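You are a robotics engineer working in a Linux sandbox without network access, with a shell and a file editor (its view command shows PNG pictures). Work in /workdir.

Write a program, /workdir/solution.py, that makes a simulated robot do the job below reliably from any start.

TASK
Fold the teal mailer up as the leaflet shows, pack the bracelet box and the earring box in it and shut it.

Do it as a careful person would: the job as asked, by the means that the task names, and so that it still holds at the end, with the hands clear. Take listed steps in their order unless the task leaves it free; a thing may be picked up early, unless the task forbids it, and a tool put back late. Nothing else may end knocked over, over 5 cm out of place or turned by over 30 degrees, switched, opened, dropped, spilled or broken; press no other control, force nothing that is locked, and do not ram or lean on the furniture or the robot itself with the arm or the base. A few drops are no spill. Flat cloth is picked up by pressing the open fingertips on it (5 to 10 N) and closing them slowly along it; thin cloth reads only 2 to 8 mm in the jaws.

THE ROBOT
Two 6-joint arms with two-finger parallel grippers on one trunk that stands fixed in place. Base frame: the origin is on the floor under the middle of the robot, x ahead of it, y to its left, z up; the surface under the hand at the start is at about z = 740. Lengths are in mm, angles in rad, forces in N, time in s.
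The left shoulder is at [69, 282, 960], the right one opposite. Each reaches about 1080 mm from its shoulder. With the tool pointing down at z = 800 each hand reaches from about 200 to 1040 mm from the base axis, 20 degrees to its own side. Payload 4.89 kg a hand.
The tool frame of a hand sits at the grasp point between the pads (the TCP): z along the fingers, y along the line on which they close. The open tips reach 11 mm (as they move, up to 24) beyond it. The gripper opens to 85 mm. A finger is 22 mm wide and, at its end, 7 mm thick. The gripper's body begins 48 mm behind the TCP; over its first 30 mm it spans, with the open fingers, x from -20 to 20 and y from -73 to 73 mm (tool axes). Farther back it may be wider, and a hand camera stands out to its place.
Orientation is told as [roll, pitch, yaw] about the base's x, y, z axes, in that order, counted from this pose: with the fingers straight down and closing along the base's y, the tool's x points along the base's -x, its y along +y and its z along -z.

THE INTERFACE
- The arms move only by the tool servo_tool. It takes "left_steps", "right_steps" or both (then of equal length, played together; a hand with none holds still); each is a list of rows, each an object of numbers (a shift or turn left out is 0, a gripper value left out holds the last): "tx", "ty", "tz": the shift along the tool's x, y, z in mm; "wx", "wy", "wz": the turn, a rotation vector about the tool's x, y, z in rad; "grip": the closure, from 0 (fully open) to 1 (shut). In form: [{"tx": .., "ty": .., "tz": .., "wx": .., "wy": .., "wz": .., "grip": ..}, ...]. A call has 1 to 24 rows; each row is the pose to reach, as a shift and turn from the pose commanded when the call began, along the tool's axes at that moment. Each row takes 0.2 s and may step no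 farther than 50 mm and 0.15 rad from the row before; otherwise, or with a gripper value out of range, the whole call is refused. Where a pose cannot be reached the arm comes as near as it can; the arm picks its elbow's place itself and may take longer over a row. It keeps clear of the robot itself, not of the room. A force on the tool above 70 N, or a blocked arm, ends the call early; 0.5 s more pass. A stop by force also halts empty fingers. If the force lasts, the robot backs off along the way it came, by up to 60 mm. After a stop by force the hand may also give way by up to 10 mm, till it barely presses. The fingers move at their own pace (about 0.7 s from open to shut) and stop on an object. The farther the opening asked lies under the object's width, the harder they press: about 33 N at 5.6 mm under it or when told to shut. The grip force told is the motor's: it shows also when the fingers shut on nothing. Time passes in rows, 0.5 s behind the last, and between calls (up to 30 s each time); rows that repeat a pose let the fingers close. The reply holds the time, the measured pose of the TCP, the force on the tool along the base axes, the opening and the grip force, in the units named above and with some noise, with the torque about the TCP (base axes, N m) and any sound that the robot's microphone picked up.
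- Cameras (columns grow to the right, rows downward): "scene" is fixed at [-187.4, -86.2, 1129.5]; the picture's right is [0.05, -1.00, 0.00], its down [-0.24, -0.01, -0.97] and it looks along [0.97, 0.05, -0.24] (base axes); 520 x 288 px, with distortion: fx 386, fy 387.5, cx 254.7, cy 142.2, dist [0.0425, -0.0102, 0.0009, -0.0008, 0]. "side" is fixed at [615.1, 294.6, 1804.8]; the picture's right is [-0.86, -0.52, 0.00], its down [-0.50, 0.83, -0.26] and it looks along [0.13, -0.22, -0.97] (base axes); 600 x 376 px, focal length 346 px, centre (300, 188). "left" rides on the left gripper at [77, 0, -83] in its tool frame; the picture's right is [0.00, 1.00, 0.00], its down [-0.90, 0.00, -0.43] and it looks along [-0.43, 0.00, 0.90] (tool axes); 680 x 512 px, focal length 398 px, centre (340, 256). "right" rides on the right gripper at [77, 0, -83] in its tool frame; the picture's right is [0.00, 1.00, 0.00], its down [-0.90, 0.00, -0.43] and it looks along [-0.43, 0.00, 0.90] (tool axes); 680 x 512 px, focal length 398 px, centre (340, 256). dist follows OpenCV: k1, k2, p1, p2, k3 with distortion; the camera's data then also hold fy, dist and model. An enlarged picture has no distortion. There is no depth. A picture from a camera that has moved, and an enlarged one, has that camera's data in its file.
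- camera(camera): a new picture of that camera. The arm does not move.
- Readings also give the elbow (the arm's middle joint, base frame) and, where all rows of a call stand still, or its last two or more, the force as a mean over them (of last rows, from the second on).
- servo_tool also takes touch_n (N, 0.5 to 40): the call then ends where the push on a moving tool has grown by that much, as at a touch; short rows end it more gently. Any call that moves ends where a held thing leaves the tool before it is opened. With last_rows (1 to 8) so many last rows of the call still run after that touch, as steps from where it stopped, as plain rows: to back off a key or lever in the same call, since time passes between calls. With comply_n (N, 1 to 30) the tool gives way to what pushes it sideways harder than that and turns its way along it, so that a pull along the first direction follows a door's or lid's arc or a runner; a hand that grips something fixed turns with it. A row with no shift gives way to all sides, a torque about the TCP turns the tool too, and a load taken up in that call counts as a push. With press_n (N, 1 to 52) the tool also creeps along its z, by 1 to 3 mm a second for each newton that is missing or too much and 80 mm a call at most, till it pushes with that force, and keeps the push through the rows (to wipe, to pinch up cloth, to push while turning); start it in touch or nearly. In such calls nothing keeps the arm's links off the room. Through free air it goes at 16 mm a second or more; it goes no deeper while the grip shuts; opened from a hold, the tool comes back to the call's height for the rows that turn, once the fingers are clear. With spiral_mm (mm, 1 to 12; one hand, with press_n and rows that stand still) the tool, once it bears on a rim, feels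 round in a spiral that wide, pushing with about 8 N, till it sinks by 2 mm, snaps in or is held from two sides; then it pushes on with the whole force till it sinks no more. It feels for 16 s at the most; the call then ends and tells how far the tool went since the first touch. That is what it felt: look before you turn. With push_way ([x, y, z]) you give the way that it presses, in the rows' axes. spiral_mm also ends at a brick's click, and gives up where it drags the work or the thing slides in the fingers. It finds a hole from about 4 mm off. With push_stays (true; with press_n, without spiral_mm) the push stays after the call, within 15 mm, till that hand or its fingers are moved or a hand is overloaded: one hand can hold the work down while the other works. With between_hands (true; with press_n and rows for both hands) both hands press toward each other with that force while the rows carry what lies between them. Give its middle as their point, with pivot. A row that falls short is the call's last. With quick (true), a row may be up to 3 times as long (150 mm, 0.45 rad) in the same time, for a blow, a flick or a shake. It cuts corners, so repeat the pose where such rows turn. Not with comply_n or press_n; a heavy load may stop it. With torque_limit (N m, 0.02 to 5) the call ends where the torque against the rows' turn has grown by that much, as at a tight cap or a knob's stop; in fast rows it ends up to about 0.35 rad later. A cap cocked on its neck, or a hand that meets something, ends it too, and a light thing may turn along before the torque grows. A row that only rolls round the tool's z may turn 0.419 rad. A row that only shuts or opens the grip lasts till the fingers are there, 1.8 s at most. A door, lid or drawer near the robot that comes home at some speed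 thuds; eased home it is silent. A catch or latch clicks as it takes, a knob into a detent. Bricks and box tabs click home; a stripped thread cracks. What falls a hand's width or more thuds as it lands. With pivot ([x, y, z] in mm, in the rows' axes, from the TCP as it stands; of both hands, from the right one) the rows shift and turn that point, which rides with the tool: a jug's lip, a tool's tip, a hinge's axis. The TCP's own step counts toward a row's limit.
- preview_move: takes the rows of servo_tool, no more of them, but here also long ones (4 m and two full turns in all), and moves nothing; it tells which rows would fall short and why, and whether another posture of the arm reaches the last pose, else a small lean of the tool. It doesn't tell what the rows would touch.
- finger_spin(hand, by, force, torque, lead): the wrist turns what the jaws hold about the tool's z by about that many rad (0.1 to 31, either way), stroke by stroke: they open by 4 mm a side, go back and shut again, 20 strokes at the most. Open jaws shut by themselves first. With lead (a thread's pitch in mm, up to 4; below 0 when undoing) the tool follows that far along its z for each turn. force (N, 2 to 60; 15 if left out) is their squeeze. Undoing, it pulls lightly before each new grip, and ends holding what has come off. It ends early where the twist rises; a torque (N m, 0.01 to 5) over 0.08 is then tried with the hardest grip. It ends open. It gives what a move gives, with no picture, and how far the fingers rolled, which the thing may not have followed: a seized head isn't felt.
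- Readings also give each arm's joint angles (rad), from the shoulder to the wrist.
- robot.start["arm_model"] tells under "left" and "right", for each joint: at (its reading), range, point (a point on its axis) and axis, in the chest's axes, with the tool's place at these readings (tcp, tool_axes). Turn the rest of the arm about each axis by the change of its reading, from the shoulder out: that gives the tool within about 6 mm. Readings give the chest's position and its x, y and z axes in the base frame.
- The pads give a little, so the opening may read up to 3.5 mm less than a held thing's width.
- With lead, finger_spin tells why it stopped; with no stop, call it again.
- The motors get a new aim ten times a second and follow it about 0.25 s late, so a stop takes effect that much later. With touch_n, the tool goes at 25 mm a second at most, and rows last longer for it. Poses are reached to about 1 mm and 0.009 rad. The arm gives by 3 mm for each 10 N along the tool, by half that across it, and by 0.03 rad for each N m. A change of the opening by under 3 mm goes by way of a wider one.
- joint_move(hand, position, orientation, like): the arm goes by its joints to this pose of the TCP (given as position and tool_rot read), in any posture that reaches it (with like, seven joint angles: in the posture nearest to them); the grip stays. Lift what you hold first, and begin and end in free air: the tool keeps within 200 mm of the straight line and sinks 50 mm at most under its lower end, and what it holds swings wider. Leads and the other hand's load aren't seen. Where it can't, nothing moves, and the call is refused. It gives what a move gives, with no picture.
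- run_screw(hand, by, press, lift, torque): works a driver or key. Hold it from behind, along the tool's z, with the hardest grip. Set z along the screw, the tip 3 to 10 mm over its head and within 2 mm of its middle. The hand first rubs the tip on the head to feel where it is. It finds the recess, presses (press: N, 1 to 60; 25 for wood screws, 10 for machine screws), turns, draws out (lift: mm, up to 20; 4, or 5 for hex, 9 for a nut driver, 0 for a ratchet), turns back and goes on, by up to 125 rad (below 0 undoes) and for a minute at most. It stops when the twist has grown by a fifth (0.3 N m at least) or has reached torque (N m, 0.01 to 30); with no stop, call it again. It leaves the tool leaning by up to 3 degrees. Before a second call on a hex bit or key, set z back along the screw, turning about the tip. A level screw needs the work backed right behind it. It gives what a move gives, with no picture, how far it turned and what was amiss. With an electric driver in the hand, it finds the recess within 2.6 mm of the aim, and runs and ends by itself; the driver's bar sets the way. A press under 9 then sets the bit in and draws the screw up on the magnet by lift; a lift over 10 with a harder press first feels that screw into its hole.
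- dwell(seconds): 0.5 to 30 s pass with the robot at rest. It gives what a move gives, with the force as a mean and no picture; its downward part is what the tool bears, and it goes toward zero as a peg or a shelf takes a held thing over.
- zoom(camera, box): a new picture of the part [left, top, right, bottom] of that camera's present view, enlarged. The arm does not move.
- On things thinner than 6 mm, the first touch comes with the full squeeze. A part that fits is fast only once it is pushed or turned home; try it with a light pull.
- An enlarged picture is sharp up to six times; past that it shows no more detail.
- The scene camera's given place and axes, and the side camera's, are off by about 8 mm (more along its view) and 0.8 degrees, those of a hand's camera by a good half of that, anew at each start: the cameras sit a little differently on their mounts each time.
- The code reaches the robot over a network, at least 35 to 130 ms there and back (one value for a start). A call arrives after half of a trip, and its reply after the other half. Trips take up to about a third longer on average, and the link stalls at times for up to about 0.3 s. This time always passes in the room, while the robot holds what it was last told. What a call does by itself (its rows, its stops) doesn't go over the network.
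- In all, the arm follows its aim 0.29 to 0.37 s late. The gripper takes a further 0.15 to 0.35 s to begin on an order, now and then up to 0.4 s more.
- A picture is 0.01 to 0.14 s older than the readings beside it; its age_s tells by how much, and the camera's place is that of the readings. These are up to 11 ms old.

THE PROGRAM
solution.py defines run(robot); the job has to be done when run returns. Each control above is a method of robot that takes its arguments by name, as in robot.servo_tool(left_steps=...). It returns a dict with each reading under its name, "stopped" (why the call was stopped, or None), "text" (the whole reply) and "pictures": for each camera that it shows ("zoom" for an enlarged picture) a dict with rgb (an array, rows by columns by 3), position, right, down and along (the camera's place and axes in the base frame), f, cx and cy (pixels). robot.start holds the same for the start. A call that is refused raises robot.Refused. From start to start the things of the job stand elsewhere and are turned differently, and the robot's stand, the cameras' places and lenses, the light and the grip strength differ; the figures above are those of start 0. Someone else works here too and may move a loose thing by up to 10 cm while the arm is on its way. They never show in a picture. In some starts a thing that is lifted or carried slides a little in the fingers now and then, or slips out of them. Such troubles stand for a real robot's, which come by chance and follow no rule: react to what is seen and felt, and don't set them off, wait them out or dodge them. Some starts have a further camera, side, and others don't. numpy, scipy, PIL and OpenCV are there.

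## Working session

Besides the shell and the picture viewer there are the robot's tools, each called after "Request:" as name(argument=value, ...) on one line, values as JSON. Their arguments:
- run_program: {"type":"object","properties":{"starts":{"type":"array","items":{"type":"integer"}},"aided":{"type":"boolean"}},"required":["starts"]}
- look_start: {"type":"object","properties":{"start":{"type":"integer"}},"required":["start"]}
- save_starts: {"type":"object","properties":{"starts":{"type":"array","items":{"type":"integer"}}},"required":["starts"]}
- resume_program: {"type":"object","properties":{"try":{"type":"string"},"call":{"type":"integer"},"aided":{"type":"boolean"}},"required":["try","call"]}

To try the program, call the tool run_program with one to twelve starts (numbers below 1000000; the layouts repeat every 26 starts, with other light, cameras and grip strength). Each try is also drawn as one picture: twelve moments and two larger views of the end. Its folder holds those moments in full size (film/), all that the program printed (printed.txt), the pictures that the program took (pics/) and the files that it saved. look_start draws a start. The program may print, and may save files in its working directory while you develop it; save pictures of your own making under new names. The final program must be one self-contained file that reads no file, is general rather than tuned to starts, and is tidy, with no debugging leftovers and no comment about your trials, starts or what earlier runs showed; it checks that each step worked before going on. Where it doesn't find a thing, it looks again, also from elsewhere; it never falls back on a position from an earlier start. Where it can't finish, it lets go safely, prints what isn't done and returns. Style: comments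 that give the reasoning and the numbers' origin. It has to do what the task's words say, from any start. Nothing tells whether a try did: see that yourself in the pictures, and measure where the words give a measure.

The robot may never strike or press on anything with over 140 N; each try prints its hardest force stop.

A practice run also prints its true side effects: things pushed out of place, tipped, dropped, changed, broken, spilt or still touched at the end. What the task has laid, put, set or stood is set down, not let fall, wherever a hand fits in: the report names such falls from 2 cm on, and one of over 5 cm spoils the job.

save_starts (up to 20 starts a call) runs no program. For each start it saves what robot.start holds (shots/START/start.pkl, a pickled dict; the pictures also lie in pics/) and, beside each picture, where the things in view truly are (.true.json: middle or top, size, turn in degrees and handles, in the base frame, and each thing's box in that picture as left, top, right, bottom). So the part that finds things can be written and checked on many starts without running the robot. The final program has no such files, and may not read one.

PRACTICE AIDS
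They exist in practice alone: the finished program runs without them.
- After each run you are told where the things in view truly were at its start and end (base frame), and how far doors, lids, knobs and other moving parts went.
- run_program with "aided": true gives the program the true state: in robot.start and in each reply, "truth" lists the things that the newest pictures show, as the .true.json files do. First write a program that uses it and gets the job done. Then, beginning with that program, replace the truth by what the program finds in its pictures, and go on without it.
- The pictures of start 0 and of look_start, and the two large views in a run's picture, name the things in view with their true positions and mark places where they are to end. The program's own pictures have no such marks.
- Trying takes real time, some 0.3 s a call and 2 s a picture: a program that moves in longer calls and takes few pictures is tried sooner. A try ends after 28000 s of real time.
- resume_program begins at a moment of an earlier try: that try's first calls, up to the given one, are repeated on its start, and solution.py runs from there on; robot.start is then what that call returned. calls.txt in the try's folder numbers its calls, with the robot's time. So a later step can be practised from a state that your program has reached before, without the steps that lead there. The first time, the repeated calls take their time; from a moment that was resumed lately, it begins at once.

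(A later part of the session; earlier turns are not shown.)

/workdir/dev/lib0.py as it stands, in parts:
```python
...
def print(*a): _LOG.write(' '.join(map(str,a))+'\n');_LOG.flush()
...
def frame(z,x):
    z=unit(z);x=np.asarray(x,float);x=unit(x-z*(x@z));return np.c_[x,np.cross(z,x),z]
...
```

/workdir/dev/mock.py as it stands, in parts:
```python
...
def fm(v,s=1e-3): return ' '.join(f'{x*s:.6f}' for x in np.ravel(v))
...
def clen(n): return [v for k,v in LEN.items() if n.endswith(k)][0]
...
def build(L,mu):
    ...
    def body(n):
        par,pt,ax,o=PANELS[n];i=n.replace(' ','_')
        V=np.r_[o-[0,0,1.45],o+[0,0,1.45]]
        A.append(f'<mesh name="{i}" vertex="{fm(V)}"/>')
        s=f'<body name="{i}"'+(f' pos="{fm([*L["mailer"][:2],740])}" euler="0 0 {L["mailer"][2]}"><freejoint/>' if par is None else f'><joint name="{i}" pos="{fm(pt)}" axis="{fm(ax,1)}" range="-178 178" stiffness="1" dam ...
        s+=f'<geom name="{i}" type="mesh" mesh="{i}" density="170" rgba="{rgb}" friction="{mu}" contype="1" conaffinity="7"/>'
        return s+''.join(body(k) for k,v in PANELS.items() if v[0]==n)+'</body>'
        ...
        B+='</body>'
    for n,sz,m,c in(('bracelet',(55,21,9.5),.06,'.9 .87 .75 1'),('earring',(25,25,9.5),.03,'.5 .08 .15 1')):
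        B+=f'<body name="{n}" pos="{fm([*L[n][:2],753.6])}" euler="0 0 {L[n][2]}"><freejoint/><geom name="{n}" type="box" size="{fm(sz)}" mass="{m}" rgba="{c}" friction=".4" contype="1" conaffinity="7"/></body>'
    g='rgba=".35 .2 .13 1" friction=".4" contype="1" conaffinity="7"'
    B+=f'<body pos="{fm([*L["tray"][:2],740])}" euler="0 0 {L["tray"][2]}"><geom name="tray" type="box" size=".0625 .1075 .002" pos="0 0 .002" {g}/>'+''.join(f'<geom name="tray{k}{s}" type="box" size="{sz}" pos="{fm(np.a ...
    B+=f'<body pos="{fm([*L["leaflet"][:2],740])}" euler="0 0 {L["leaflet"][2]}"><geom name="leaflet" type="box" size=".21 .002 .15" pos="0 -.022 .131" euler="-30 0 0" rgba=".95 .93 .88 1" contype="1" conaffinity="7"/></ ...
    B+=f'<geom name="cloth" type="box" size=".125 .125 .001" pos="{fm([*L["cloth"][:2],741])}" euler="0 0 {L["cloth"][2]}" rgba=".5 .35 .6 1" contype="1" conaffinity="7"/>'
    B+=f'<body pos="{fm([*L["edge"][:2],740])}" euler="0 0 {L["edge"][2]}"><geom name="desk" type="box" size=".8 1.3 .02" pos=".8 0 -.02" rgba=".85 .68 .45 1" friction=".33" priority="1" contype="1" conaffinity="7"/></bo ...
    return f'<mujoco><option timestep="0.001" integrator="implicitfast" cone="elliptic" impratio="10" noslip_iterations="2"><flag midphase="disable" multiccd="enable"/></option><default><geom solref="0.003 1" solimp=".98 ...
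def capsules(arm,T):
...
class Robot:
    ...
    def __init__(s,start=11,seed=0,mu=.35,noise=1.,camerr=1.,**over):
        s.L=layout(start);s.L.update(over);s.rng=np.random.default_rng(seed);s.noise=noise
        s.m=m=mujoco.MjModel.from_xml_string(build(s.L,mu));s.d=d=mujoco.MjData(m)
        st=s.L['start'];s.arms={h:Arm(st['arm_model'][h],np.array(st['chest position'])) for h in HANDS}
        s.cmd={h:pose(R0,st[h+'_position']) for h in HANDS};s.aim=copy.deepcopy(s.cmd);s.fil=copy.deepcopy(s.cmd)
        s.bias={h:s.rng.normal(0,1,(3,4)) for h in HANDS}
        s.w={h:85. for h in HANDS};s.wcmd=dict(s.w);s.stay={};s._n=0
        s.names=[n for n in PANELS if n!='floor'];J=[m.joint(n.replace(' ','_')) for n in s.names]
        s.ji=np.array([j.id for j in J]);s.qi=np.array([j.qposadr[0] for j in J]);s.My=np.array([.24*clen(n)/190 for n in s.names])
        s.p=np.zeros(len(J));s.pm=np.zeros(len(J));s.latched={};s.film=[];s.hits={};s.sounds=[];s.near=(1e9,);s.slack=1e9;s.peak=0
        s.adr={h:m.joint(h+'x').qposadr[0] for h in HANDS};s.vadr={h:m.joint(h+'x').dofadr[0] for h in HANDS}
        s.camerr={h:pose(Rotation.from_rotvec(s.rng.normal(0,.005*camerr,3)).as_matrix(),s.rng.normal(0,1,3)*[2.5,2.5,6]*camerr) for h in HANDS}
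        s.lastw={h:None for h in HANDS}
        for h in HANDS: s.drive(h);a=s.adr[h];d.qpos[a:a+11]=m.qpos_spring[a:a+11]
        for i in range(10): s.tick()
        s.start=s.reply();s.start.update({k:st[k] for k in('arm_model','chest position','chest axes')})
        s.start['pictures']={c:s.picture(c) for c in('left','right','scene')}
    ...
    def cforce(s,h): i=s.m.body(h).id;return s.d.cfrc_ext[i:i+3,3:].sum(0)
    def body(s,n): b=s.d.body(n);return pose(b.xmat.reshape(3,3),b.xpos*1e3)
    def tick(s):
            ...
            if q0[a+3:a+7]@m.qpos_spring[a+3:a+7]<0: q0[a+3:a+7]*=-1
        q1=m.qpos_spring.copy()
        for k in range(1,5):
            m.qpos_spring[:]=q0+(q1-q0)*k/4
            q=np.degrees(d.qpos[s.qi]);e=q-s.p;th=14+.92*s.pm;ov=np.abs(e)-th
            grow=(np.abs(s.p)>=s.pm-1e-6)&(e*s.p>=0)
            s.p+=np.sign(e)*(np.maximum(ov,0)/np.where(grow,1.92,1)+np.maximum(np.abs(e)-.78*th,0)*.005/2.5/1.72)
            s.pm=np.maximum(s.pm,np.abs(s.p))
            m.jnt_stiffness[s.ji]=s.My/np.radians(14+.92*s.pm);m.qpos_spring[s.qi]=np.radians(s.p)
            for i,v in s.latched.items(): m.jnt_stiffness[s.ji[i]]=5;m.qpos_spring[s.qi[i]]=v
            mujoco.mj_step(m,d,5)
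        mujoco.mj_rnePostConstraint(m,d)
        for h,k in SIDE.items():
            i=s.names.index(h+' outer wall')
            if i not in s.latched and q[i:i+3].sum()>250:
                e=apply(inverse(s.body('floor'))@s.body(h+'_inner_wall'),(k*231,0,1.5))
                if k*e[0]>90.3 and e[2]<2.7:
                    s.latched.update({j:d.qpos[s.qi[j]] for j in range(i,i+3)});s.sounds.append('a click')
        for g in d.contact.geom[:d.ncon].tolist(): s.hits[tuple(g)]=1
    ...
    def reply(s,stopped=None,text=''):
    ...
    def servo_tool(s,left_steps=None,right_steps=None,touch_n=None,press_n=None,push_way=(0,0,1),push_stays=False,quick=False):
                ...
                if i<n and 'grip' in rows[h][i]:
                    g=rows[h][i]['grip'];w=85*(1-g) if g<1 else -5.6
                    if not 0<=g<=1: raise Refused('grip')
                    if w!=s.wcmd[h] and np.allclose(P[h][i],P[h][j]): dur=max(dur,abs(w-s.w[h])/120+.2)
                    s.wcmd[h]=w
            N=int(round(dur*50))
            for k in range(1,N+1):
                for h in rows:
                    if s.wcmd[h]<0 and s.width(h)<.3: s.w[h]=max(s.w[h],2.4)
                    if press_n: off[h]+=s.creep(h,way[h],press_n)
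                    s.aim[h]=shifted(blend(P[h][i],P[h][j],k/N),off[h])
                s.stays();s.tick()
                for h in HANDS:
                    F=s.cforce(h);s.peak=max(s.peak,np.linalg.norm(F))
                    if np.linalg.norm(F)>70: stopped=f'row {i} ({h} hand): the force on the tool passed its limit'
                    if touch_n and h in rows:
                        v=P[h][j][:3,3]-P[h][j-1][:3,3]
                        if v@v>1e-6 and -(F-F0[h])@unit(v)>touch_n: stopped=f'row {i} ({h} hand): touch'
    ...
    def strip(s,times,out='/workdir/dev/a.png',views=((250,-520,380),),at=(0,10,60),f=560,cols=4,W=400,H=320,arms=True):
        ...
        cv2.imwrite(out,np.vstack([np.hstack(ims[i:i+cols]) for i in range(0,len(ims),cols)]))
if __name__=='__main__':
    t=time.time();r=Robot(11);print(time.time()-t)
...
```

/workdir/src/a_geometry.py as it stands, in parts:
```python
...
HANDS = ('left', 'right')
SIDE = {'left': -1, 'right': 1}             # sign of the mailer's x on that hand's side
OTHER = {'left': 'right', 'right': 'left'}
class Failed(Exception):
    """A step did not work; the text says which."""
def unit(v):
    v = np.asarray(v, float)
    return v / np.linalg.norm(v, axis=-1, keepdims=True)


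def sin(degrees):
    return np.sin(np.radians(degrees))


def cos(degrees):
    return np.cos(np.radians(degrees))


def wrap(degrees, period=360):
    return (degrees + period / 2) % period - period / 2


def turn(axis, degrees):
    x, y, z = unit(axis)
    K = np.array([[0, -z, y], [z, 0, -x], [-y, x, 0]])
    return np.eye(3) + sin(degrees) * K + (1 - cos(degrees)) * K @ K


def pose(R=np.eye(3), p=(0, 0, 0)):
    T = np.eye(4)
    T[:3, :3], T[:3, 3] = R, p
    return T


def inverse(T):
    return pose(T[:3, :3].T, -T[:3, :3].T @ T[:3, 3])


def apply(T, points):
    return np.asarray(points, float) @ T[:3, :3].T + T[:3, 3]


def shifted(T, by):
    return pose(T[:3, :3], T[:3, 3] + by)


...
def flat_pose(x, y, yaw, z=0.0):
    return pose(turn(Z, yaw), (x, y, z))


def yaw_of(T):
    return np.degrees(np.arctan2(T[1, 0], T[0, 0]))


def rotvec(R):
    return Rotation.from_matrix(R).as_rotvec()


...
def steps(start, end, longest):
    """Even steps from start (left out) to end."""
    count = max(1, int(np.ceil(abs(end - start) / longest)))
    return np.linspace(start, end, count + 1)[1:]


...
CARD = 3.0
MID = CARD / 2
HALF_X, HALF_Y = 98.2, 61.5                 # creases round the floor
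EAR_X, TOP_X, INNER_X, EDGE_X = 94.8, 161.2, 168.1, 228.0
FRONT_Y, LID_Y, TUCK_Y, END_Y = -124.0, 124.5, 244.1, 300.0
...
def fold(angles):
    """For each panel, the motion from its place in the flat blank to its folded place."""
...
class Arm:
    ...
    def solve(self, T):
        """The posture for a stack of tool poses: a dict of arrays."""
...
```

View /workdir/dev/a.png

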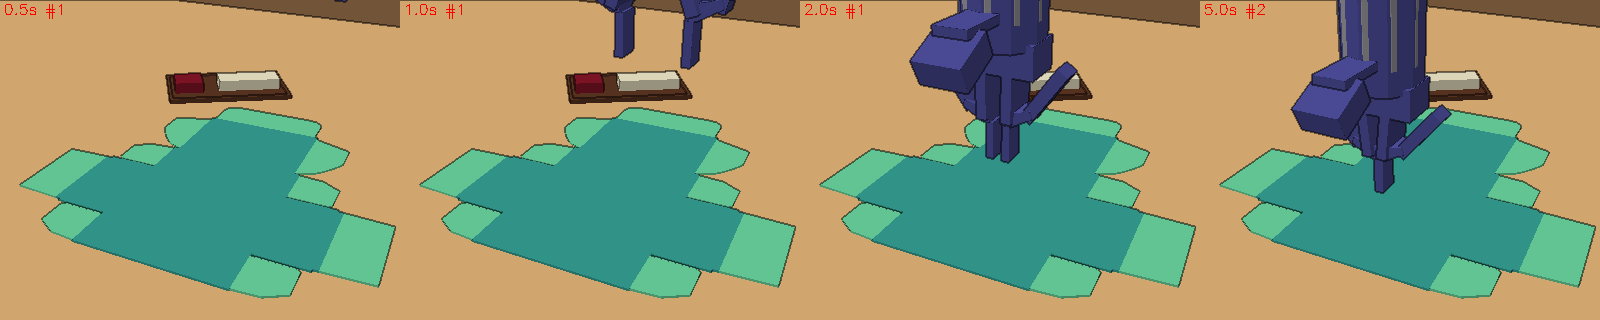

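```bash
cd /workdir; python - <<'E'
s=open('dev/mock.py').read()
s=s.replace("""</worldbody></mujoco>'""","""</worldbody><tendon>'+''.join(f'<fixed range="0 1" solreflimit=".003 1" solimplimit=".99 .999 .001"><joint joint="{h}y1" coef="1"/><joint joint="{h}y-1" coef="1"/></fixed>' for h in HANDS)+'</tendon></mujoco>'""")
s=s.replace("""                    if s.wcmd[h]<0 and s.width(h)<.3: s.w[h]=max(s.w[h],2.4)\n""","")
open('dev/mock.py','w').write(s)
E
cat > src/b_motion.py <<'E'


# ----------------------------------------------------------------------------
# Moving the hands. A "spot" tells where a hand is in seven numbers: the point
# between its fingertips, how far its wrist leans toward +x and toward +y, the
# bearing of its camera, and its opening. Paths run straight in these numbers,
# so a wrist never rolls the wrong way round.
# ----------------------------------------------------------------------------
DESK = 740.0
PAD_WIDE, PAD_THICK, FULL_OPEN = 22.0, 7.5, 85.0
FAST, EASY, SLOW = 45, 20, 9                # mm a row, which lasts 0.2 s
ROW_TURN, CALL_ROWS = 0.14, 24              # just inside servo_tool's limits
GIVE = np.diag([0.33, 0.33, 0.55])          # mm that arm and pads yield per N, tool axes


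def finger_length(opening):
    """The tips swing out from 11 to 24 mm past the TCP on links 57.5 mm long."""
    return np.sqrt(57.5 ** 2 - (opening / 2 - 5.6) ** 2) - 33.1


def spot(tip, lean=(0, 0), camera=-90, opening=0):
    return np.r_[tip, lean, camera, opening].astype(float)


def moved(s, by=(0, 0, 0), opening=None):
    return np.r_[s[:3] + by, s[3:6], s[6] if opening is None else opening]


def at_height(s, z):
    return moved(s, (0, 0, z - s[2]))


def tool_axes(lean, camera):
    leaning = Rotation.from_rotvec(np.radians([-lean[1], lean[0], 0])).as_matrix()
    return leaning @ turn(Z, camera) @ np.diag([1.0, -1.0, -1.0])


def tool_pose(s):
    R = tool_axes(s[3:5], s[5])
    return pose(R, s[:3] - R[:, 2] * finger_length(s[6]))


def carried(frame, s):
    """A spot given in a level frame, told in that frame's parent."""
    return np.r_[apply(frame, s[:3]), frame[:2, :2] @ s[3:5], s[5] + yaw_of(frame), s[6]]


def touching(point, normal, lean=(0, 0), camera=-90):
    """The spot where the shut fingertips rest on a surface with this normal."""
    R = tool_axes(lean, camera)
    gap = PAD_WIDE / 2 * abs(R[:, 0] @ normal) + PAD_THICK * abs(R[:, 1] @ normal)
    return spot(point + gap * np.asarray(normal), lean, camera)


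class Hands:
    """Plays paths of spots, and keeps track of the pose that the robot was last told."""

    def __init__(self, robot):
        self.robot, self.reading = robot, robot.start
        chest = np.array(robot.start['chest position'])
        self.arms = {h: Arm(robot.start['arm_model'][h], chest) for h in HANDS}
        self.told = {h: self.measured(h) for h in HANDS}
        self.opening = {h: min(FULL_OPEN, self.width(h)) for h in HANDS}
        self.guessed = set()
        self.heard = ''

    def measured(self, hand):
        R = Rotation.from_euler('xyz', self.reading[hand + '_tool_rot']).as_matrix()
        return pose(R @ np.diag([-1.0, 1.0, -1.0]), self.reading[hand + '_position'])

    def force(self, hand):
        return np.array(self.reading.get(hand + '_mean force', self.reading[hand + '_ft_force']))

    def width(self, hand):
        return self.reading[hand + '_grip_width']

    def tip(self, hand, frame):
        """Where the fingertips really are."""
        return apply(inverse(frame) @ self.measured(hand), Z * finger_length(self.width(hand)))

    def spot(self, hand, frame=np.eye(4)):
        """The spot that the hand was last sent to."""
        T, opening = self.told[hand], self.opening[hand]
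        up = -T[:3, 2]
        lean = np.degrees(up[:2] / np.sinc(np.arccos(min(1.0, up[2])) / np.pi))
        side = tool_axes(lean, 0).T @ T[:3, 0]
        # The wrist's end stop lies where the camera points away from the arm's base.
        across = self.arms[hand].solve(T)['across']
        middle = np.degrees(np.arctan2(-across[0], across[1])) - 180
        camera = middle + wrap(np.degrees(np.arctan2(-side[1], side[0])) - middle)
        s = carried(inverse(frame), spot(apply(T, Z * finger_length(opening)), lean, 0, opening))
        s[5] = camera - yaw_of(frame)
        return s

    def rows(self, hand, spots, pace):
        rows, last = [], self.spot(hand)
        for s in spots:
            count = 0
            while True:
                count += 1
                part = [last + (s - last) * k / count for k in range(count + 1)]
                poses = np.array([tool_pose(p) for p in part])
                turns = rotvec(poses[:-1, :3, :3].transpose(0, 2, 1) @ poses[1:, :3, :3])
                over = max(np.linalg.norm(np.diff(poses[:, :3, 3], axis=0), axis=1).max() / pace,
                           np.linalg.norm(turns, axis=1).max() / ROW_TURN,
                           np.radians(abs(s[5] - last[5])) / count / ROW_TURN)
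                if over <= 1:
                    break
                count = max(count, int(count * over))
            rows += [(T, p[6]) for T, p in zip(poses[1:], part[1:])]
            last = s
        return rows

    def go(self, frame, paths, pace=FAST, rest=0, **options):
        """Plays a list of spots for one hand or both; True if a touch ended it early.

        A spot may come as (spot, pace). rest adds rows that stand still at the end.
        """
        rows = {}
        for hand, path in paths.items():
            told, opening, rows[hand] = self.told[hand], self.opening[hand], []
            for item in path:
                s, own_pace = item if isinstance(item, tuple) else (item, pace)
                rows[hand] += self.rows(hand, [carried(frame, s)], own_pace)
                self.told[hand], self.opening[hand] = rows[hand][-1]
            self.told[hand], self.opening[hand] = told, opening
        count = max(map(len, rows.values())) + rest
        for first in range(0, count, CALL_ROWS):
            part = range(first, min(count, first + CALL_ROWS))
            if self.call({h: [r[min(k, len(r) - 1)] for k in part] for h, r in rows.items()},
                         options):
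                return True
        return False

    def call(self, rows, options):
        arguments = {}
        for hand, part in rows.items():
            arguments[hand + '_steps'] = []
            for k, (T, opening) in enumerate(part):
                D = inverse(self.told[hand]) @ T
                row = dict(zip(('tx', 'ty', 'tz', 'wx', 'wy', 'wz'),
                               map(float, np.r_[D[:3, 3], rotvec(D[:3, :3])])))
                # A change under 3 mm would go by way of a wider opening, so they are saved up.
                change = abs(opening - self.opening[hand])
                ahead = max([abs(o - opening) for _, o in part[k:k + 4]])
                if change > 0.1 and ahead < 0.1 or min(change, ahead) > 3.2:
                    row['grip'] = float(np.clip(1 - opening / FULL_OPEN, 0, 1))
                    self.opening[hand] = opening
                arguments[hand + '_steps'].append(row)
        self.reading = self.robot.servo_tool(**arguments, **options)
        text, stopped = self.reading['text'], self.reading['stopped']
        self.heard += text
        short = 'short by' in text or 'out of reach' in text
        for hand, part in rows.items():
            self.told[hand] = part[-1][0]
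            if short or stopped or 'press_n' in options:
                self.guessed.add(hand)
        for hand in list(self.guessed):
            # The robot has changed its aim by itself: it lies where the hand would be unloaded.
            T, F = self.measured(hand), self.force(hand)
            if np.linalg.norm(F) < 2:
                self.guessed.remove(hand)
                F = 0 * F
            self.told[hand] = shifted(T, -T[:3, :3] @ GIVE @ T[:3, :3].T @ F)
        if short:
            raise Failed('a hand could not get to where it was needed')
        if stopped and 'touch_n' not in options:
            raise Failed(f'a move was stopped ({stopped})')
        return bool(stopped)

    def press(self, frame, hand, way, force, path=None, rest=0, pace=EASY, stay=False):
        """Pushes along a direction of the frame with a steady force, while on a path."""
        way = self.told[hand][:3, :3].T @ frame[:3, :3] @ unit(way)
        self.go(frame, {hand: path or [self.spot(hand, frame)]}, pace, rest, press_n=force,
                push_way=[float(v) for v in way], push_stays=stay)
E
cat > src/e_fold.py <<'E'


# ----------------------------------------------------------------------------
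# Folding. A crease keeps only about 0.58 of its bend beyond the first 12
# degrees, and some 8 degrees more when it is held for a few seconds. So a flap
# that has to stand at a right angle by itself is first bent nearly double.
# The blank weighs 0.5 N and a crease takes up to 4 N, so one hand always holds
# the card down while the other bends it.
# ----------------------------------------------------------------------------
HOLD_N, EDGE_N = 45, 14     # card slides on the desk at a third of the hold
OUTWARD = {'left': -180, 'right': 0}        # camera bearings that face away from the box
CLEAR = 95                  # fingertips at this height pass over the walls


def on_back(panel, point, angles, lean=(0, 0), camera=-90):
    """The spot that touches the outside of a panel at a point of the flat blank."""
    T = fold(angles)[panel]
    return touching(apply(T, (*point, 0)), -T[:3, 2], lean, camera)


class Folder:
    def __init__(self, hands, eyes):
        self.hands, self.eyes = hands, eyes

    def go(self, hand, *path, **options):
        return self.hands.go(self.eyes.mailer, {hand: path}, **options)

    def both(self, paths, **options):
        return self.hands.go(self.eyes.mailer, paths, **options)

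    def press(self, hand, way, force, **options):
        self.hands.press(self.eyes.mailer, hand, way, force, **options)

    def here(self, hand):
        return self.hands.spot(hand, self.eyes.mailer)

    def felt(self, hand):
        return self.eyes.mailer[:3, :3].T @ self.hands.force(hand)

    def over(self, hand, goal, height=CLEAR):
        """A path up to a height, across, and down to the goal."""
        here = self.here(hand)
        return [at_height(here, max(height, here[2])), at_height(goal, max(height, goal[2])), goal]

    def hold(self, hand, point, lean=None, camera=None, height=CLEAR, meanwhile=None):
        """Pins the card to the desk; the other hand may go its way meanwhile."""
        lean = (22 * SIDE[hand], 0) if lean is None else lean
        camera = OUTWARD[hand] if camera is None else camera
        down = touching(np.r_[point, CARD], Z, lean, camera)
        paths = {hand: self.over(hand, moved(down, 8 * Z), height) + [(moved(down, -8 * Z), 6)]}
        if meanwhile:
            paths[OTHER[hand]] = meanwhile
        self.both(paths)
        self.press(hand, -Z, HOLD_N, rest=1, stay=True)

    def lift_edge(self, hand, crease, outward, length, camera, angle):
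        """Lifts a flap that lies flat: the side of the fingertips is pushed against its
        cut edge, toward the crease, and takes it up by friction."""
        def edge(a, gap=0.0):
            p = crease + (length * cos(a) + MID * sin(a) + PAD_WIDE / 2 + gap) * outward
            return spot(p + length * sin(a) * Z, camera=camera)

        self.go(hand, (edge(0, 4), SLOW))
        self.press(hand, -outward, EDGE_N, rest=2)
        last = 0
        for a in steps(0, angle, 20):
            mean, start = (a + last) / 2, self.here(hand)
            arc = [moved(start, (edge(b) - edge(last))[:3]) for b in steps(last, a, 5)]
            self.press(hand, -outward * cos(mean) - Z * sin(mean), EDGE_N, path=arc)
            last = a
        return edge(angle)

    def front_wall(self):
        x = 35
        ready = spot((x, FRONT_Y - 17, 10))
        self.hold('left', (-40, 32), meanwhile=self.over('right', ready))
        self.lift_edge('right', np.array([x, -HALF_Y, 0]), -Y, 62.5, -90, 60)

        def push(a):
            lean = np.interp(a, (80, 135), (0, 12))
            return on_back('front wall', (x, -HALF_Y - 48), {'front wall': a}, (lean, -lean))

        self.go('right', *[push(a) for a in steps(75, 138, 13)], pace=EASY)
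        self.press('right', (0, 0.35, -1), 30, rest=15)
        self.go('right', *[push(a) for a in steps(140, 70, 15)], pace=EASY)

    def back_wall(self):
        x = 25
        ready = spot((x, END_Y + 17, 10))
        self.hold('left', (-35, 200), lean=(-22, -25), camera=-150,
                  meanwhile=self.over('right', ready))
        self.lift_edge('right', np.array([x, TUCK_Y, 0]), Y, END_Y - TUCK_Y, -90, 60)
        self.go('right', spot((x, TUCK_Y + 12, 42)), spot((x, TUCK_Y + 55, 30)), pace=EASY)
        around = spot((x, TUCK_Y + 22, 28), camera=0, opening=70)
        self.go('right', *self.over('right', around, 60))
        self.go('right', (spot((x, TUCK_Y, 28), camera=0), 6), rest=2)
        self.hold('left', (-150, 0))

        def carry(a):
            r = TUCK_Y - HALF_Y
            return spot((x, HALF_Y + r * cos(a), 28 + r * sin(a)), camera=0)

        self.go('right', *[carry(a) for a in steps(0, 138, 7)])
        push = on_back('back wall', (-30, HALF_Y + 48), {'back wall': 136}, (-25, 10), -180)
        self.go('left', *self.over('left', moved(push, 10 * Z), 125), (push, SLOW))
        self.press('left', -Z, 32, rest=15)
        self.hold('left', (-150, 0), height=125)
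        self.go('right', *[carry(a) for a in steps(138, 86, 9)])
        self.go('right', moved(carry(86), opening=40), moved(carry(86), 50 * Z, opening=40))

    def ears(self, hand):
        s, wall = SIDE[hand], 86
        for end, e in (('back', 1), ('front', -1)):
            def push(a):
                angles = {f'{end} wall': wall, f'{hand} {end} ear': a}
                lean = (s * 45, e * np.interp(a, (-30, 60, 170), (22, 5, -14)))
                return on_back(f'{hand} {end} ear', (s * (EAR_X + 42), e * (HALF_Y + 15)),
                               angles, lean)

            start = push(-32)
            self.go(hand, *self.over(hand, moved(start, (s * 35, 0, 0)), 30), start)
            self.go(hand, *[push(a) for a in steps(-32, 160, 14)], pace=EASY, rest=6)
            self.go(hand, *[push(a) for a in steps(160, 70, 23)], moved(push(70), (s * 50, 0, 0)))

    def side_up(self, hand):
        s = SIDE[hand]
        ready = spot((s * (EDGE_X + 17), 0, 10), camera=OUTWARD[hand])
        self.go(hand, *self.over(hand, ready, 30))
        self.lift_edge(hand, s * TOP_X * X, s * X, EDGE_X - TOP_X, OUTWARD[hand], 40)

        def push(a):
            T = fold({f'{hand} outer wall': a, f'{hand} wall top': 40})[f'{hand} inner wall']
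            below = np.interp(a, (0, 30), (3, 18))
            p = apply(T, (s * (EDGE_X - below * (a > 50)), 0, 0)) - below * (a <= 50) * Z
            return spot(p + s * PAD_WIDE / 2 * X, camera=OUTWARD[hand])

        self.go(hand, *[push(a) for a in steps(0, 90, 8)], pace=EASY, rest=3)
        self.go(hand, *[push(a) for a in steps(90, 20, 15)], moved(push(20), s * 25 * X))

    def roll_over(self, hand):
        s = SIDE[hand]

        def astride(x, z, lean, opening):
            """(x, z) is the inner corner of the outer fingertip."""
            middle = np.array([s * (x - opening / 2 * cos(lean)), 0, z + opening / 2 * sin(lean)])
            return spot(middle, (s * lean, 0), -90, opening)

        wall = HALF_X + MID + 0.5
        self.go(hand, *self.over(hand, astride(235, 62, 20, 40), 0))
        self.go(hand, astride(175, 76, 20, 40), astride(130, 80, 20, 40), astride(108, 70, 20, 40),
                (astride(wall + 1, 56, 20, 40), SLOW), (astride(wall, 40, 12, 40), 6),
                (astride(wall, 28, 2, 34), 6), pace=EASY)
        self.go(hand, *[astride(wall, 28, 0, w) for w in steps(34, 10, 4)],
                moved(astride(wall, 28, 0, 10), opening=4), rest=3)
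        self.go(hand, moved(self.here(hand), opening=30), rest=1)
        self.go(hand, at_height(self.here(hand), CLEAR))
E
cat > dev/devkit.py <<'E'


# ---- development only ----
import pickle, os, builtins
np.set_printoptions(precision=1,suppress=True,linewidth=220)
_LOG=open('log.txt','w')
def log(*a): _LOG.write(' '.join(map(str,a))+'\n');_LOG.flush()
SH={'front wall':'F','back wall':'B','lid':'lid','tuck flap':'tuck','left front ear':'LFe','right front ear':'RFe','left back ear':'LBe','right back ear':'RBe','left outer wall':'Lo','left wall top':'Lt','left inner wall':'Li','right outer wall':'Ro','right wall top':'Rt','right inner wall':'Ri','left lid wing':'Lw','right lid wing':'Rw'}
def iv(v,n=0): return '('+','.join(f'{x:.{n}f}' for x in v)+')'
class Spy:
    """Wraps the robot: logs each call with what changed in the true state."""
    def __init__(s,robot):
        s.r=robot;s.start=robot.start;s.Refused=robot.Refused;s.true={};s.shown={};s.note(robot.start);s.M=np.eye(4)
    def note(s,r):
        o=''
        for t in r.get('truth',[]):
            n=t['name'];s.true[n]=t
            if n[12:] in SH:
                if abs(t['now']-s.shown.get(n,0))>1.5: s.shown[n]=t['now'];o+=f" {SH[n[12:]]}={t['now']:.0f}"
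            elif n in('teal mailer','bracelet box','earring box'):
                v=np.r_[t['centre'],t['yaw'],t['tilt']]
                if np.abs(v-s.shown.get(n,0)).max()>1.2: s.shown[n]=v;o+=f" {n[:4]}{iv(v)}"
        return o
    def trueM(s):
        t=s.true['teal mailer'];return flat_pose(*t['centre'][:2],t['yaw'],DESK)
    def angle(s,n): return s.true['teal mailer '+n]['now']
    def __getattr__(s,name):
        def f(**k):
            import inspect
            r=getattr(s.r,name)(**k)
            st=[x for x in inspect.stack(0)[1:] if x.function not in('call','go','both','press','f')]
            o=f"[{s.r._n-(not hasattr(s.r,'film'))}] {st[0].function}"+(f" {r['time']:.1f}s" if 'time' in r else ' '+name+' '+k.get('camera',''))
            ch=s.note(r);M=s.trueM() if 'teal mailer' in s.true else s.eyes.mailer if hasattr(s.__dict__.get('eyes'),'mailer') and s.eyes.mailer is not None else np.eye(4)
            for h in HANDS:
                if h+'_steps' in k:
                    R=Rotation.from_euler('xyz',r[h+'_tool_rot']).as_matrix()@np.diag([-1.,1,-1]);w=r[h+'_grip_width']
                    o+=f" {h[0].upper()}{iv(apply(inverse(M)@pose(R,r[h+'_position']),Z*finger_length(w)),1)}"+(f"w{w:.1f}" if w>.6 else '')
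                    F=M[:3,:3].T@r.get(h+'_mean force',r[h+'_ft_force'])
                    if np.abs(F).max()>1.3: o+='F'+iv(F)
            extra=[l[:150] for l in r['text'].split('\n') if l and not l.startswith(('time','left_','right_','chest')) and name not in('camera','zoom')]
            log(o+' |'+ch,r.get('mock',''),*extra)
            return r
        return f
class TrueEyes:
    def __init__(s,spy): s.spy=spy;s.look()
    def look(s,*a,**k): s.mailer=s.spy.trueM()
E
cat > dev/run.py <<'E'
"""run.py script.py [start] [from_stage] : runs src + script in the mock, with checkpoints per stage."""
import sys,os,glob,time,pickle
sys.path.insert(0,'/workdir/dev')
import mock
def source(script):
    return ''.join(open(f).read() for f in sorted(glob.glob('/workdir/src/[a-z]_*.py')))+open('/workdir/dev/devkit.py').read()+open(script).read()
def load(script,folder='/tmp/m'):
    src=source(os.path.abspath(script));os.makedirs(folder,exist_ok=True);os.chdir(folder);open('prog.py','w').write(src)
    sys.path.insert(0,folder);sys.dont_write_bytecode=True
    import prog;return prog
if __name__=='__main__':
    P=load(sys.argv[1]);k0=int(sys.argv[2]) if len(sys.argv)>2 else 0;k1=int(sys.argv[3]) if len(sys.argv)>3 else 99
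    r=pickle.load(open(f'ck{k0}.pkl','rb')) if k0 else mock.Robot(**P.MOCK)
    if k0: r.start.update(r.reply())
    t=time.time();t0=r.d.time
    def mark(k): r._f=r.film;pickle.dump(r,open(f'ck{k}.pkl','wb'))
    try: P.run(r,k0,k1,mark)
    except Exception as e:
        import traceback;traceback.print_exc(limit=-3)
    pickle.dump(r,open('last.pkl','wb'))
    print(open('log.txt').read());print(f'{time.time()-t:.0f}s real, sim {t0:.0f}..{r.d.time:.0f}s, peak {r.peak:.0f}N')
E
cat > dev/see.py <<'E'
import sys,pickle,numpy as np
sys.path.insert(0,'/workdir/dev');import mock
r=pickle.load(open('/tmp/m/last.pkl','rb'));t0,t1,n=map(float,sys.argv[1:4])
r.strip(np.linspace(t0,t1,int(n)),**eval('dict('+' '.join(sys.argv[4:])+')'))
E
cat > dev/t1.py <<'E'
MOCK=dict(start=11)
def run(robot,k0=0,k1=99,mark=lambda k:0):
    spy=Spy(robot);H=Hands(spy);E=TrueEyes(spy);f=Folder(H,E)
    def s2():
        f.hold('left',(-30,-15),meanwhile=[spot((200,40,260),(20,0),-45),spot((200,80,120),(45,20))]);f.ears('right')
    def s3():
        f.go('left',*f.over('left',spot((-200,0,120),(-45,0))));f.hold('right',(30,-15));f.ears('left')
    def s4(): f.side_up('left')
    def s5():
        f.go('right',*f.over('right',spot((230,0,60),camera=0)));f.hold('left',(10,-15),lean=(-15,0),camera=-90,height=140);f.side_up('right')
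    def s6(): f.roll_over('right')
    def s7():
        f.go('left',*f.over('left',spot((-230,0,140),(-20,0)),140));f.hold('right',(20,-15),lean=(15,0),camera=-90);f.roll_over('left')
    for k,s in enumerate([f.front_wall,f.back_wall,s2,s3,s4,s5,s6,s7]):
        if k0<=k<=k1: log('--- stage',k);E.look();s();mark(k+1)
E
python dev/run.py dev/t1.py 0 3
```

```text
--- stage 0
[1] hold 4.4s L(-39.5,32.9,6.7)F(0,-0,18) R(35.3,-139.9,9.2) | 
[2] hold 5.4s L(-39.2,32.9,6.0)F(1,-1,45) | 
[3] lift_edge 6.4s R(35.4,-138.2,-0.0)F(-0,-0,2) | 
[4] lift_edge 7.6s R(35.2,-135.0,0.1)F(2,-13,1) | 
[5] lift_edge 9.0s R(34.4,-132.1,20.7)F(3,-14,0) | teal(647,-206,742,-87,0) F=19 
[6] lift_edge 10.4s R(33.0,-109.0,34.9) | F=8 
[7] lift_edge 11.8s R(34.0,-73.5,27.2) | 
[8] front_wall 13.6s R(34.0,-31.6,38.0) | 
[9] front_wall 17.4s R(34.2,-19.1,4.9)F(-0,-7,29) | 
[10] front_wall 19.6s R(33.6,-94.6,46.3) | 
--- stage 1
[11] hold 23.0s L(-39.4,199.6,9.6)F(1,0,10) R(24.9,276.8,95.3) |  NEAR 7 grip/grip SLACK -14 row 12 (right hand) is out of reach, short by 9 mm: slack -14 roll 1 up 1.00

5s real, sim 0..23s, peak 52NTraceback (most recent call last):
  File "/tmp/m/prog.py", line 397, in both
    return self.hands.go(self.eyes.mailer, paths, **options)
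           ~~~~~~~~~~~~~^^^^^^^^^^^^^^^^^^^^^^^^^^^^^^^^^^^^
  File "/tmp/m/prog.py", line 323, in go
    if self.call({h: [r[min(k, len(r) - 1)] for k in part] for h, r in rows.items()},
       ~~~~~~~~~^^^^^^^^^^^^^^^^^^^^^^^^^^^^^^^^^^^^^^^^^^^^^^^^^^^^^^^^^^^^^^^^^^^^^
                 options):
                 ^^^^^^^^
  File "/tmp/m/prog.py", line 359, in call
    raise Failed('a hand could not get to where it was needed')
prog.Failed: a hand could not get to where it was needed
```

```bash
cd /workdir; cat > /tmp/dbg.py <<'E'
import sys;sys.path.insert(0,'/workdir/dev');import run,mock,numpy as np,cProfile,pstats
P=run.load('/workdir/dev/t1.py');r=mock.Robot(11)
t0=r.tick
def tick():
    t0()
    if 8.9<r.d.time<9.9 and int(r.d.time*50+.5)%3==0:
        M=mock.inverse(r.body('floor'));cs=[c for c in r.d.contact if 'right_pad' in r.m.geom(c.geom[0]).name+r.m.geom(c.geom[1]).name]
        print(f'{r.d.time:.2f}',round(r.angles()['front wall'],1),mock.apply(M@r.body('right'),(0,0,24)),M[:3,:3]@r.cforce('right'),[(np.round(M[:3,:3]@c.frame[:3]*10).tolist(),round(c.dist*1e3,2)) for c in cs[:3]],r.d.ncon)
r.tick=tick
pr=cProfile.Profile();pr.enable();P.run(r,0,0);pr.disable();pstats.Stats(pr).sort_stats('tottime').print_stats(6)
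E
python /tmp/dbg.py | cut -c1-200
```

```text
8.94 18.8 [  34.4 -132.1   20.5] [  3.3 -14.1   0.6] [([-0.0, 10.0, -0.0], -0.09)] 20
9.00 18.8 [  34.4 -132.1   20.5] [  3.3 -13.9   0.1] [([0.0, 10.0, -0.0], -0.1), ([0.0, 10.0, -0.0], -0.0)] 23
9.06 18.9 [  34.4 -132.1   20.6] [  3.2 -14.    0.8] [([-0.0, 9.0, -3.0], -0.08)] 20
9.12 18.9 [  34.4 -132.1   20.6] [  3.3 -14.   -0. ] [([-0.0, 9.0, -3.0], -0.1)] 22
9.18 19.1 [  34.3 -132.    20.9] [  3.2 -14.8   0.2] [([0.0, 9.0, -3.0], -0.09)] 25
9.24 19.8 [  34.3 -131.8   21.6] [  3.2 -14.8   0.4] [([-0.0, 9.0, -3.0], -0.1)] 26
9.30 21.1 [  34.2 -131.3   23.1] [  3.1 -12.8   0. ] [([0.0, 9.0, -4.0], -0.03)] 23
9.36 22.3 [  34.2 -130.8   24.3] [  3.1 -14.    0.7] [([0.0, 9.0, -4.0], -0.1), ([-0.0, 9.0, -4.0], -0.0)] 19
9.42 23.9 [  34.2 -130.2   25.9] [  3.1 -14.4   1.3] [([-0.0, 9.0, -4.0], -0.1), ([0.0, 9.0, -4.0], -0.01)] 25
9.48 25.3 [  34.1 -129.5   27.4] [  3.  -14.5   1.8] [([0.0, 9.0, -4.0], -0.1), ([0.0, 9.0, -4.0], -0.01)] 25
9.54 26.9 [  34.1 -128.7   28.9] [  3.  -14.9   2.4] [([0.0, 9.0, -5.0], -0.09), ([-0.0, 9.0, -5.0], -0.02)] 25
9.60 28.2 [  34.  -127.8   30.7] [  2.8 -14.7   2.8] [([0.0, 9.0, -5.0], -0.09), ([-0.0, 9.0, -5.0], -0.02)] 26
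9.66 29.6 [  34.  -127.1   32. ] [  2.8 -14.4   3. ] [([0.0, 9.0, -5.0], -0.08), ([0.0, 9.0, -5.0], -0.02)] 27
9.72 31.2 [  34.  -126.2   33.6] [  2.7 -13.2   2.7] [([-0.0, 9.0, -5.0], -0.08), ([-0.0, 9.0, -5.0], -0.03)] 25
9.78 31.8 [  33.9 -125.2   35.2] [  2.6 -13.4   3.5] [([0.0, 9.0, -5.0], -0.08), ([-0.0, 9.0, -5.0], -0.02)] 27
9.84 33.2 [  33.9 -124.4   36.5] [  2.5 -12.3   3. ] [([-0.0, 8.0, -5.0], -0.08), ([0.0, 8.0, -5.0], -0.03)] 23
9.90 34.8 [  33.9 -123.4   37.9] [  2.4 -12.2   3.3] [([-0.0, 8.0, -6.0], -0.07), ([0.0, 8.0, -6.0], -0.03)] 23
         535941 function calls (530272 primitive calls) in 4.122 seconds

   Ordered by: internal time
   List reduced from 273 to 6 due to restriction <6>

   ncalls  tottime  percall  cumtime  percall filename:lineno(function)
     3880    3.320    0.001    3.320    0.001 {built-in method mujoco._functions.mj_step}
   868/14    0.165    0.000    0.057    0.004 /workdir/dev/mock.py:126(tick)
     3015    0.077    0.000    0.260    0.000 /workdir/src/a_geometry.py:75(rotvec)
     2930    0.045    0.000    0.312    0.000 /workdir/src/a_geometry.py:79(blend)
    24687    0.038    0.000    0.038    0.000 {method 'reduce' of 'numpy.ufunc' objects}
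```

```bash
cd /workdir; python - <<'E'
s=open('dev/mock.py').read()
s=s.replace("""        s+=f'<geom name="{i}" type="mesh" mesh="{i}" density""","""        sh=f'type="mesh" mesh="{i}"' if n.endswith(('ear','wing','inner wall','flap')) else f'type="box" pos="{fm((V.max(0)+V.min(0))/2)}" size="{fm((V.max(0)-V.min(0))/2)}"'
        for k,p,z in(('inner wall',(np.sign(pt[0])*215,0,1.5),(13.1,50,1.4)),('flap',(0,285,1.5),(55,15.1,1.4))):
            if n.endswith(k): s+=f'<geom name="{i}+" type="box" pos="{fm(p)}" size="{fm(z)}" density="1" rgba="{rgb}" friction="{mu}" contype="0" conaffinity="6"/>'
        s+=f'<geom name="{i}" {sh} density""")
s=s.replace('timestep="0.001"','timestep="0.00166667"').replace("mujoco.mj_step(m,d,5)","mujoco.mj_step(m,d,3)").replace('solref="0.003 1" solimp=".98 .999 .0005"','solref="0.005 1" solimp=".99 .9995 .0005"').replace('impratio="10" noslip_iterations="2"','impratio="50"').replace('solreflimit=".003 1"','solreflimit=".005 1"')
open('dev/mock.py','w').write(s)
E
sed -i 's/moved(down, -8 \* Z), 6/moved(down, -3 * Z), 6/' src/e_fold.py; sed -i 's/^MOCK=.*/MOCK=dict(start=11,mailer=(580,-120,-92))/' dev/t1.py; python dev/run.py dev/t1.py 0 3
```

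```text
--- stage 0
[1] hold 4.2s L(-40.4,33.1,6.8)F(0,-0,8) R(35.1,-141.0,9.7) | 
[2] hold 5.2s L(-40.1,33.1,5.9)F(0,-0,45) | 
[3] lift_edge 6.2s R(35.3,-138.9,-0.0) | 
[4] lift_edge 7.4s R(35.1,-135.0,0.1)F(3,-13,1) | 
[5] lift_edge 8.8s R(35.1,-131.9,20.7)F(4,-14,0) | teal(582,-120,741,-91,0) F=19 
[6] lift_edge 10.2s R(34.9,-120.4,41.3)F(4,-13,5) | F=41 
[7] lift_edge 11.6s R(33.8,-96.1,49.1)F(-0,-8,4) | F=69 
[8] front_wall 13.2s R(34.6,-36.7,40.2)F(-0,-6,1) | F=133 
[9] front_wall 17.0s R(34.7,-30.4,31.6)F(-1,-8,29) | F=143 LFe=-6 RFe=-6 
[10] front_wall 18.8s R(34.2,-91.1,47.1) | F=84 LFe=-1 RFe=-1 
--- stage 1
[11] hold 22.2s L(-38.1,199.7,13.5) R(24.9,315.9,9.8) | F=82  NEAR 3 grip/grip
[12] hold 23.2s L(-37.3,200.1,8.4)F(2,1,44) | 
[13] lift_edge 24.2s R(25.0,313.8,-0.0) | 
[14] lift_edge 25.4s R(25.0,311.1,0.1)F(1,13,0) | teal(581,-119,742,-92,0) F=80 
[15] lift_edge 26.8s R(25.1,308.4,18.7)F(3,14,0) | teal(580,-117,742,-92,0) tuck=19 
[16] lift_edge 28.2s R(24.7,298.0,37.1)F(2,13,6) | tuck=41 
[17] lift_edge 29.6s R(23.8,276.1,43.4)F(-0,6,4) | F=78 tuck=69 
[18] back_wall 31.0s R(24.1,300.3,29.6) | tuck=41 
[19] back_wall 34.4s R(24.1,269.7,28.1)w70.0 | tuck=39 
[20] back_wall 36.4s R(24.3,244.9,30.0)w2.7F(-1,-6,5) | F=77 tuck=89 
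[21] hold 39.6s L(-154.2,-3.9,8.5) | teal(583,-120,742,-91,0) 
[22] hold 40.6s L(-153.9,-3.9,5.8)F(1,0,45) | 
[23] back_wall 45.2s R(24.4,-74.4,151.7)w2.7F(-1,-1,4) | B=132 lid=9 tuck=-51 
[24] back_wall 48.0s L(-33.8,32.2,46.1) | lid=7 
[25] back_wall 51.8s L(-33.2,33.9,31.6)F(1,4,32) | F=75 B=143 lid=-7 tuck=-46 LBe=-5 RBe=-5 
[26] hold 54.6s L(-153.5,0.5,8.6) | B=137 lid=3 tuck=-49 LBe=-0 RBe=-0 
[27] hold 55.6s L(-153.1,0.5,5.8)F(1,0,45) | 
[28] back_wall 57.4s R(24.7,73.2,212.7)w2.7F(-2,0,5) | B=84 tuck=3 
[29] back_wall 58.6s R(25.3,73.3,261.3)w40.0 | B=83 
--- stage 2
[30] hold 62.2s L(-33.3,-15.2,8.6) R(200.6,81.0,120.1) | B=81 lid=1 tuck=-1 
[31] hold 63.2s L(-32.9,-15.2,5.9)F(0,-0,45) | 
[32] ears 65.0s R(123.5,97.1,15.3) | 
[33] ears 69.6s R(61.0,37.9,18.4)F(1,-1,1) | B=74 tuck=-3 RBe=155 
[34] ears 71.4s R(169.5,27.6,20.2) | RBe=87 
[35] ears 73.4s R(122.8,-97.0,14.8) | 
[36] ears 78.0s R(61.0,-36.3,18.4) | RFe=154 RBe=84 
[37] ears 79.8s R(169.1,-26.2,20.3) | RFe=87 
--- stage 3
[38] s3 83.6s L(-203.2,-1.0,124.6) | RFe=85 RBe=82 
[39] hold 87.8s R(31.0,-14.9,6.9)F(-0,0,6) | RFe=83 
[40] hold 88.8s R(30.6,-14.9,5.9)F(-1,-0,45) | 
[41] ears 90.8s L(-123.1,97.8,15.1) | RBe=80 
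[42] ears 95.4s L(-60.8,37.3,18.8)F(-1,-1,0) | LBe=154 RFe=81 
[43] ears 97.2s L(-169.7,27.4,19.9) | LBe=87 
[44] ears 99.2s L(-123.3,-96.3,14.2) | tuck=-5 
[45] ears 103.8s L(-61.1,-35.8,18.5)F(-1,1,0) | LFe=153 LBe=83 
[46] ears 105.6s L(-169.4,-25.7,20.4) | LFe=87 RFe=79 

20s real, sim 0..106s, peak 45N
```

```bash
cd /workdir; python - <<'E'
s=open('dev/mock.py').read()
s=s.replace(''' frictionloss="{.028*clen(n)/190}" solreffriction="0.004 1" solimpfriction=".99 .999 .001"''','')
s=s.replace("""            m.jnt_stiffness[s.ji]=s.My/np.radians(14+.92*s.pm);m.qpos_spring[s.qi]=np.radians(s.p)
""","""            s.pf=np.clip(s.pf,q-1,q+1);k1=s.My/np.radians(14+.92*s.pm);k2=s.My*.115/np.radians(1)*np.minimum(1,.1+s.pm/20)
            m.jnt_stiffness[s.ji]=k1+k2;m.qpos_spring[s.qi]=np.radians((k1*s.p+k2*s.pf)/(k1+k2))
""").replace("s.p=np.zeros(len(J));","s.p=np.zeros(len(J));s.pf=np.zeros(len(J));")
open('dev/mock.py','w').write(s)
E
python dev/run.py dev/t1.py 0 7 | sed -n '/stage 3/,$p'; python dev/see.py 106 140 12
```

```text
--- stage 3
[38] s3 83.6s L(-203.3,-1.0,124.7) | 
[39] hold 87.8s R(31.0,-15.0,6.9)F(-0,0,6) | 
[40] hold 88.8s R(30.6,-15.0,5.9)F(-1,-0,45) | 
[41] ears 90.8s L(-123.0,97.9,15.0) | 
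[42] ears 95.4s L(-60.8,37.2,18.6)F(-2,-1,0) | LBe=154 
[43] ears 97.2s L(-169.6,27.5,19.8) | LBe=88 
[44] ears 99.2s L(-123.2,-96.3,14.1) | 
[45] ears 103.8s L(-61.0,-35.7,18.2)F(-2,1,0) | LFe=153 
[46] ears 105.6s L(-169.3,-26.0,20.3) | LFe=87 
--- stage 4
[47] side_up 109.2s L(-245.7,0.9,10.0) | 
[48] lift_edge 110.2s L(-243.9,0.8,0.1) | 
[49] lift_edge 111.4s L(-239.1,0.8,0.3)F(-14,-0,0) | 
[50] lift_edge 112.8s L(-235.0,0.9,24.1)F(-14,0,3) | Lt=11 Li=11 
[51] lift_edge 114.2s L(-221.2,0.9,45.4)F(-11,0,8) | Lt=13 Li=34 
[52] side_up 117.8s L(-78.2,-0.9,105.6) | Lt=0 Li=10 
[53] side_up 119.6s L(-228.4,0.7,66.1) | 
--- stage 5
[54] s5 122.0s R(232.7,0.8,64.1) | 
[55] hold 126.4s L(9.2,-14.1,4.5)F(0,-0,6) | 
[56] hold 127.4s L(9.3,-14.1,2.6)F(-1,-0,45) | 
[57] side_up 128.6s R(245.3,-0.8,10.1) | 
[58] lift_edge 129.6s R(243.4,-0.7,0.2) | 
[59] lift_edge 130.8s R(239.1,-0.7,0.4)F(14,-0,0) | 
[60] lift_edge 132.2s R(234.9,-0.7,24.2)F(14,-0,3) | Rt=11 Ri=11 
[61] lift_edge 133.6s R(221.2,-0.7,45.3)F(11,-1,7) | Rt=13 Ri=34 
[62] side_up 137.2s R(78.7,1.0,105.3) | Rt=1 Ri=10  NEAR 24 grip/fing
[63] side_up 139.0s R(227.6,-0.5,66.4) | 
--- stage 6
[64] roll_over 142.4s R(215.6,-0.5,68.1)w40.0 | 
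[65] roll_over 146.6s R(83.5,-0.6,28.0)w34.0 |  NEAR -13 grip/grip
[66] roll_over 149.2s R(95.6,-0.9,27.5)w4.0 |  NEAR -14 grip/grip
[67] roll_over 150.2s R(95.5,-0.9,27.5)w30.0 |  NEAR -7 grip/grip
[68] roll_over 151.2s R(95.2,0.0,95.2)w30.0 |  NEAR 3 grip/grip
--- stage 7
[69] s7 154.0s L(-233.1,-1.0,145.1) |  NEAR -8 grip/grip
[70] hold 156.0s R(20.4,-16.2,4.5)F(-0,-0,6) | 
[71] hold 157.0s R(20.3,-16.2,2.6)F(-0,-0,45) | 
[72] roll_over 158.4s L(-215.3,0.7,68.3)w40.0 | 
[73] roll_over 162.6s L(-83.6,0.8,28.4)w34.0 |  NEAR 13 grip/grip
[74] roll_over 165.2s L(-95.7,0.8,27.9)w4.0 |  NEAR 12 grip/grip
[75] roll_over 166.2s L(-95.5,0.8,28.0)w30.0 |  NEAR 21 grip/grip
[76] roll_over 167.2s L(-94.4,0.2,95.6)w30.0 | 

33s real, sim 0..167s, peak 46N
```

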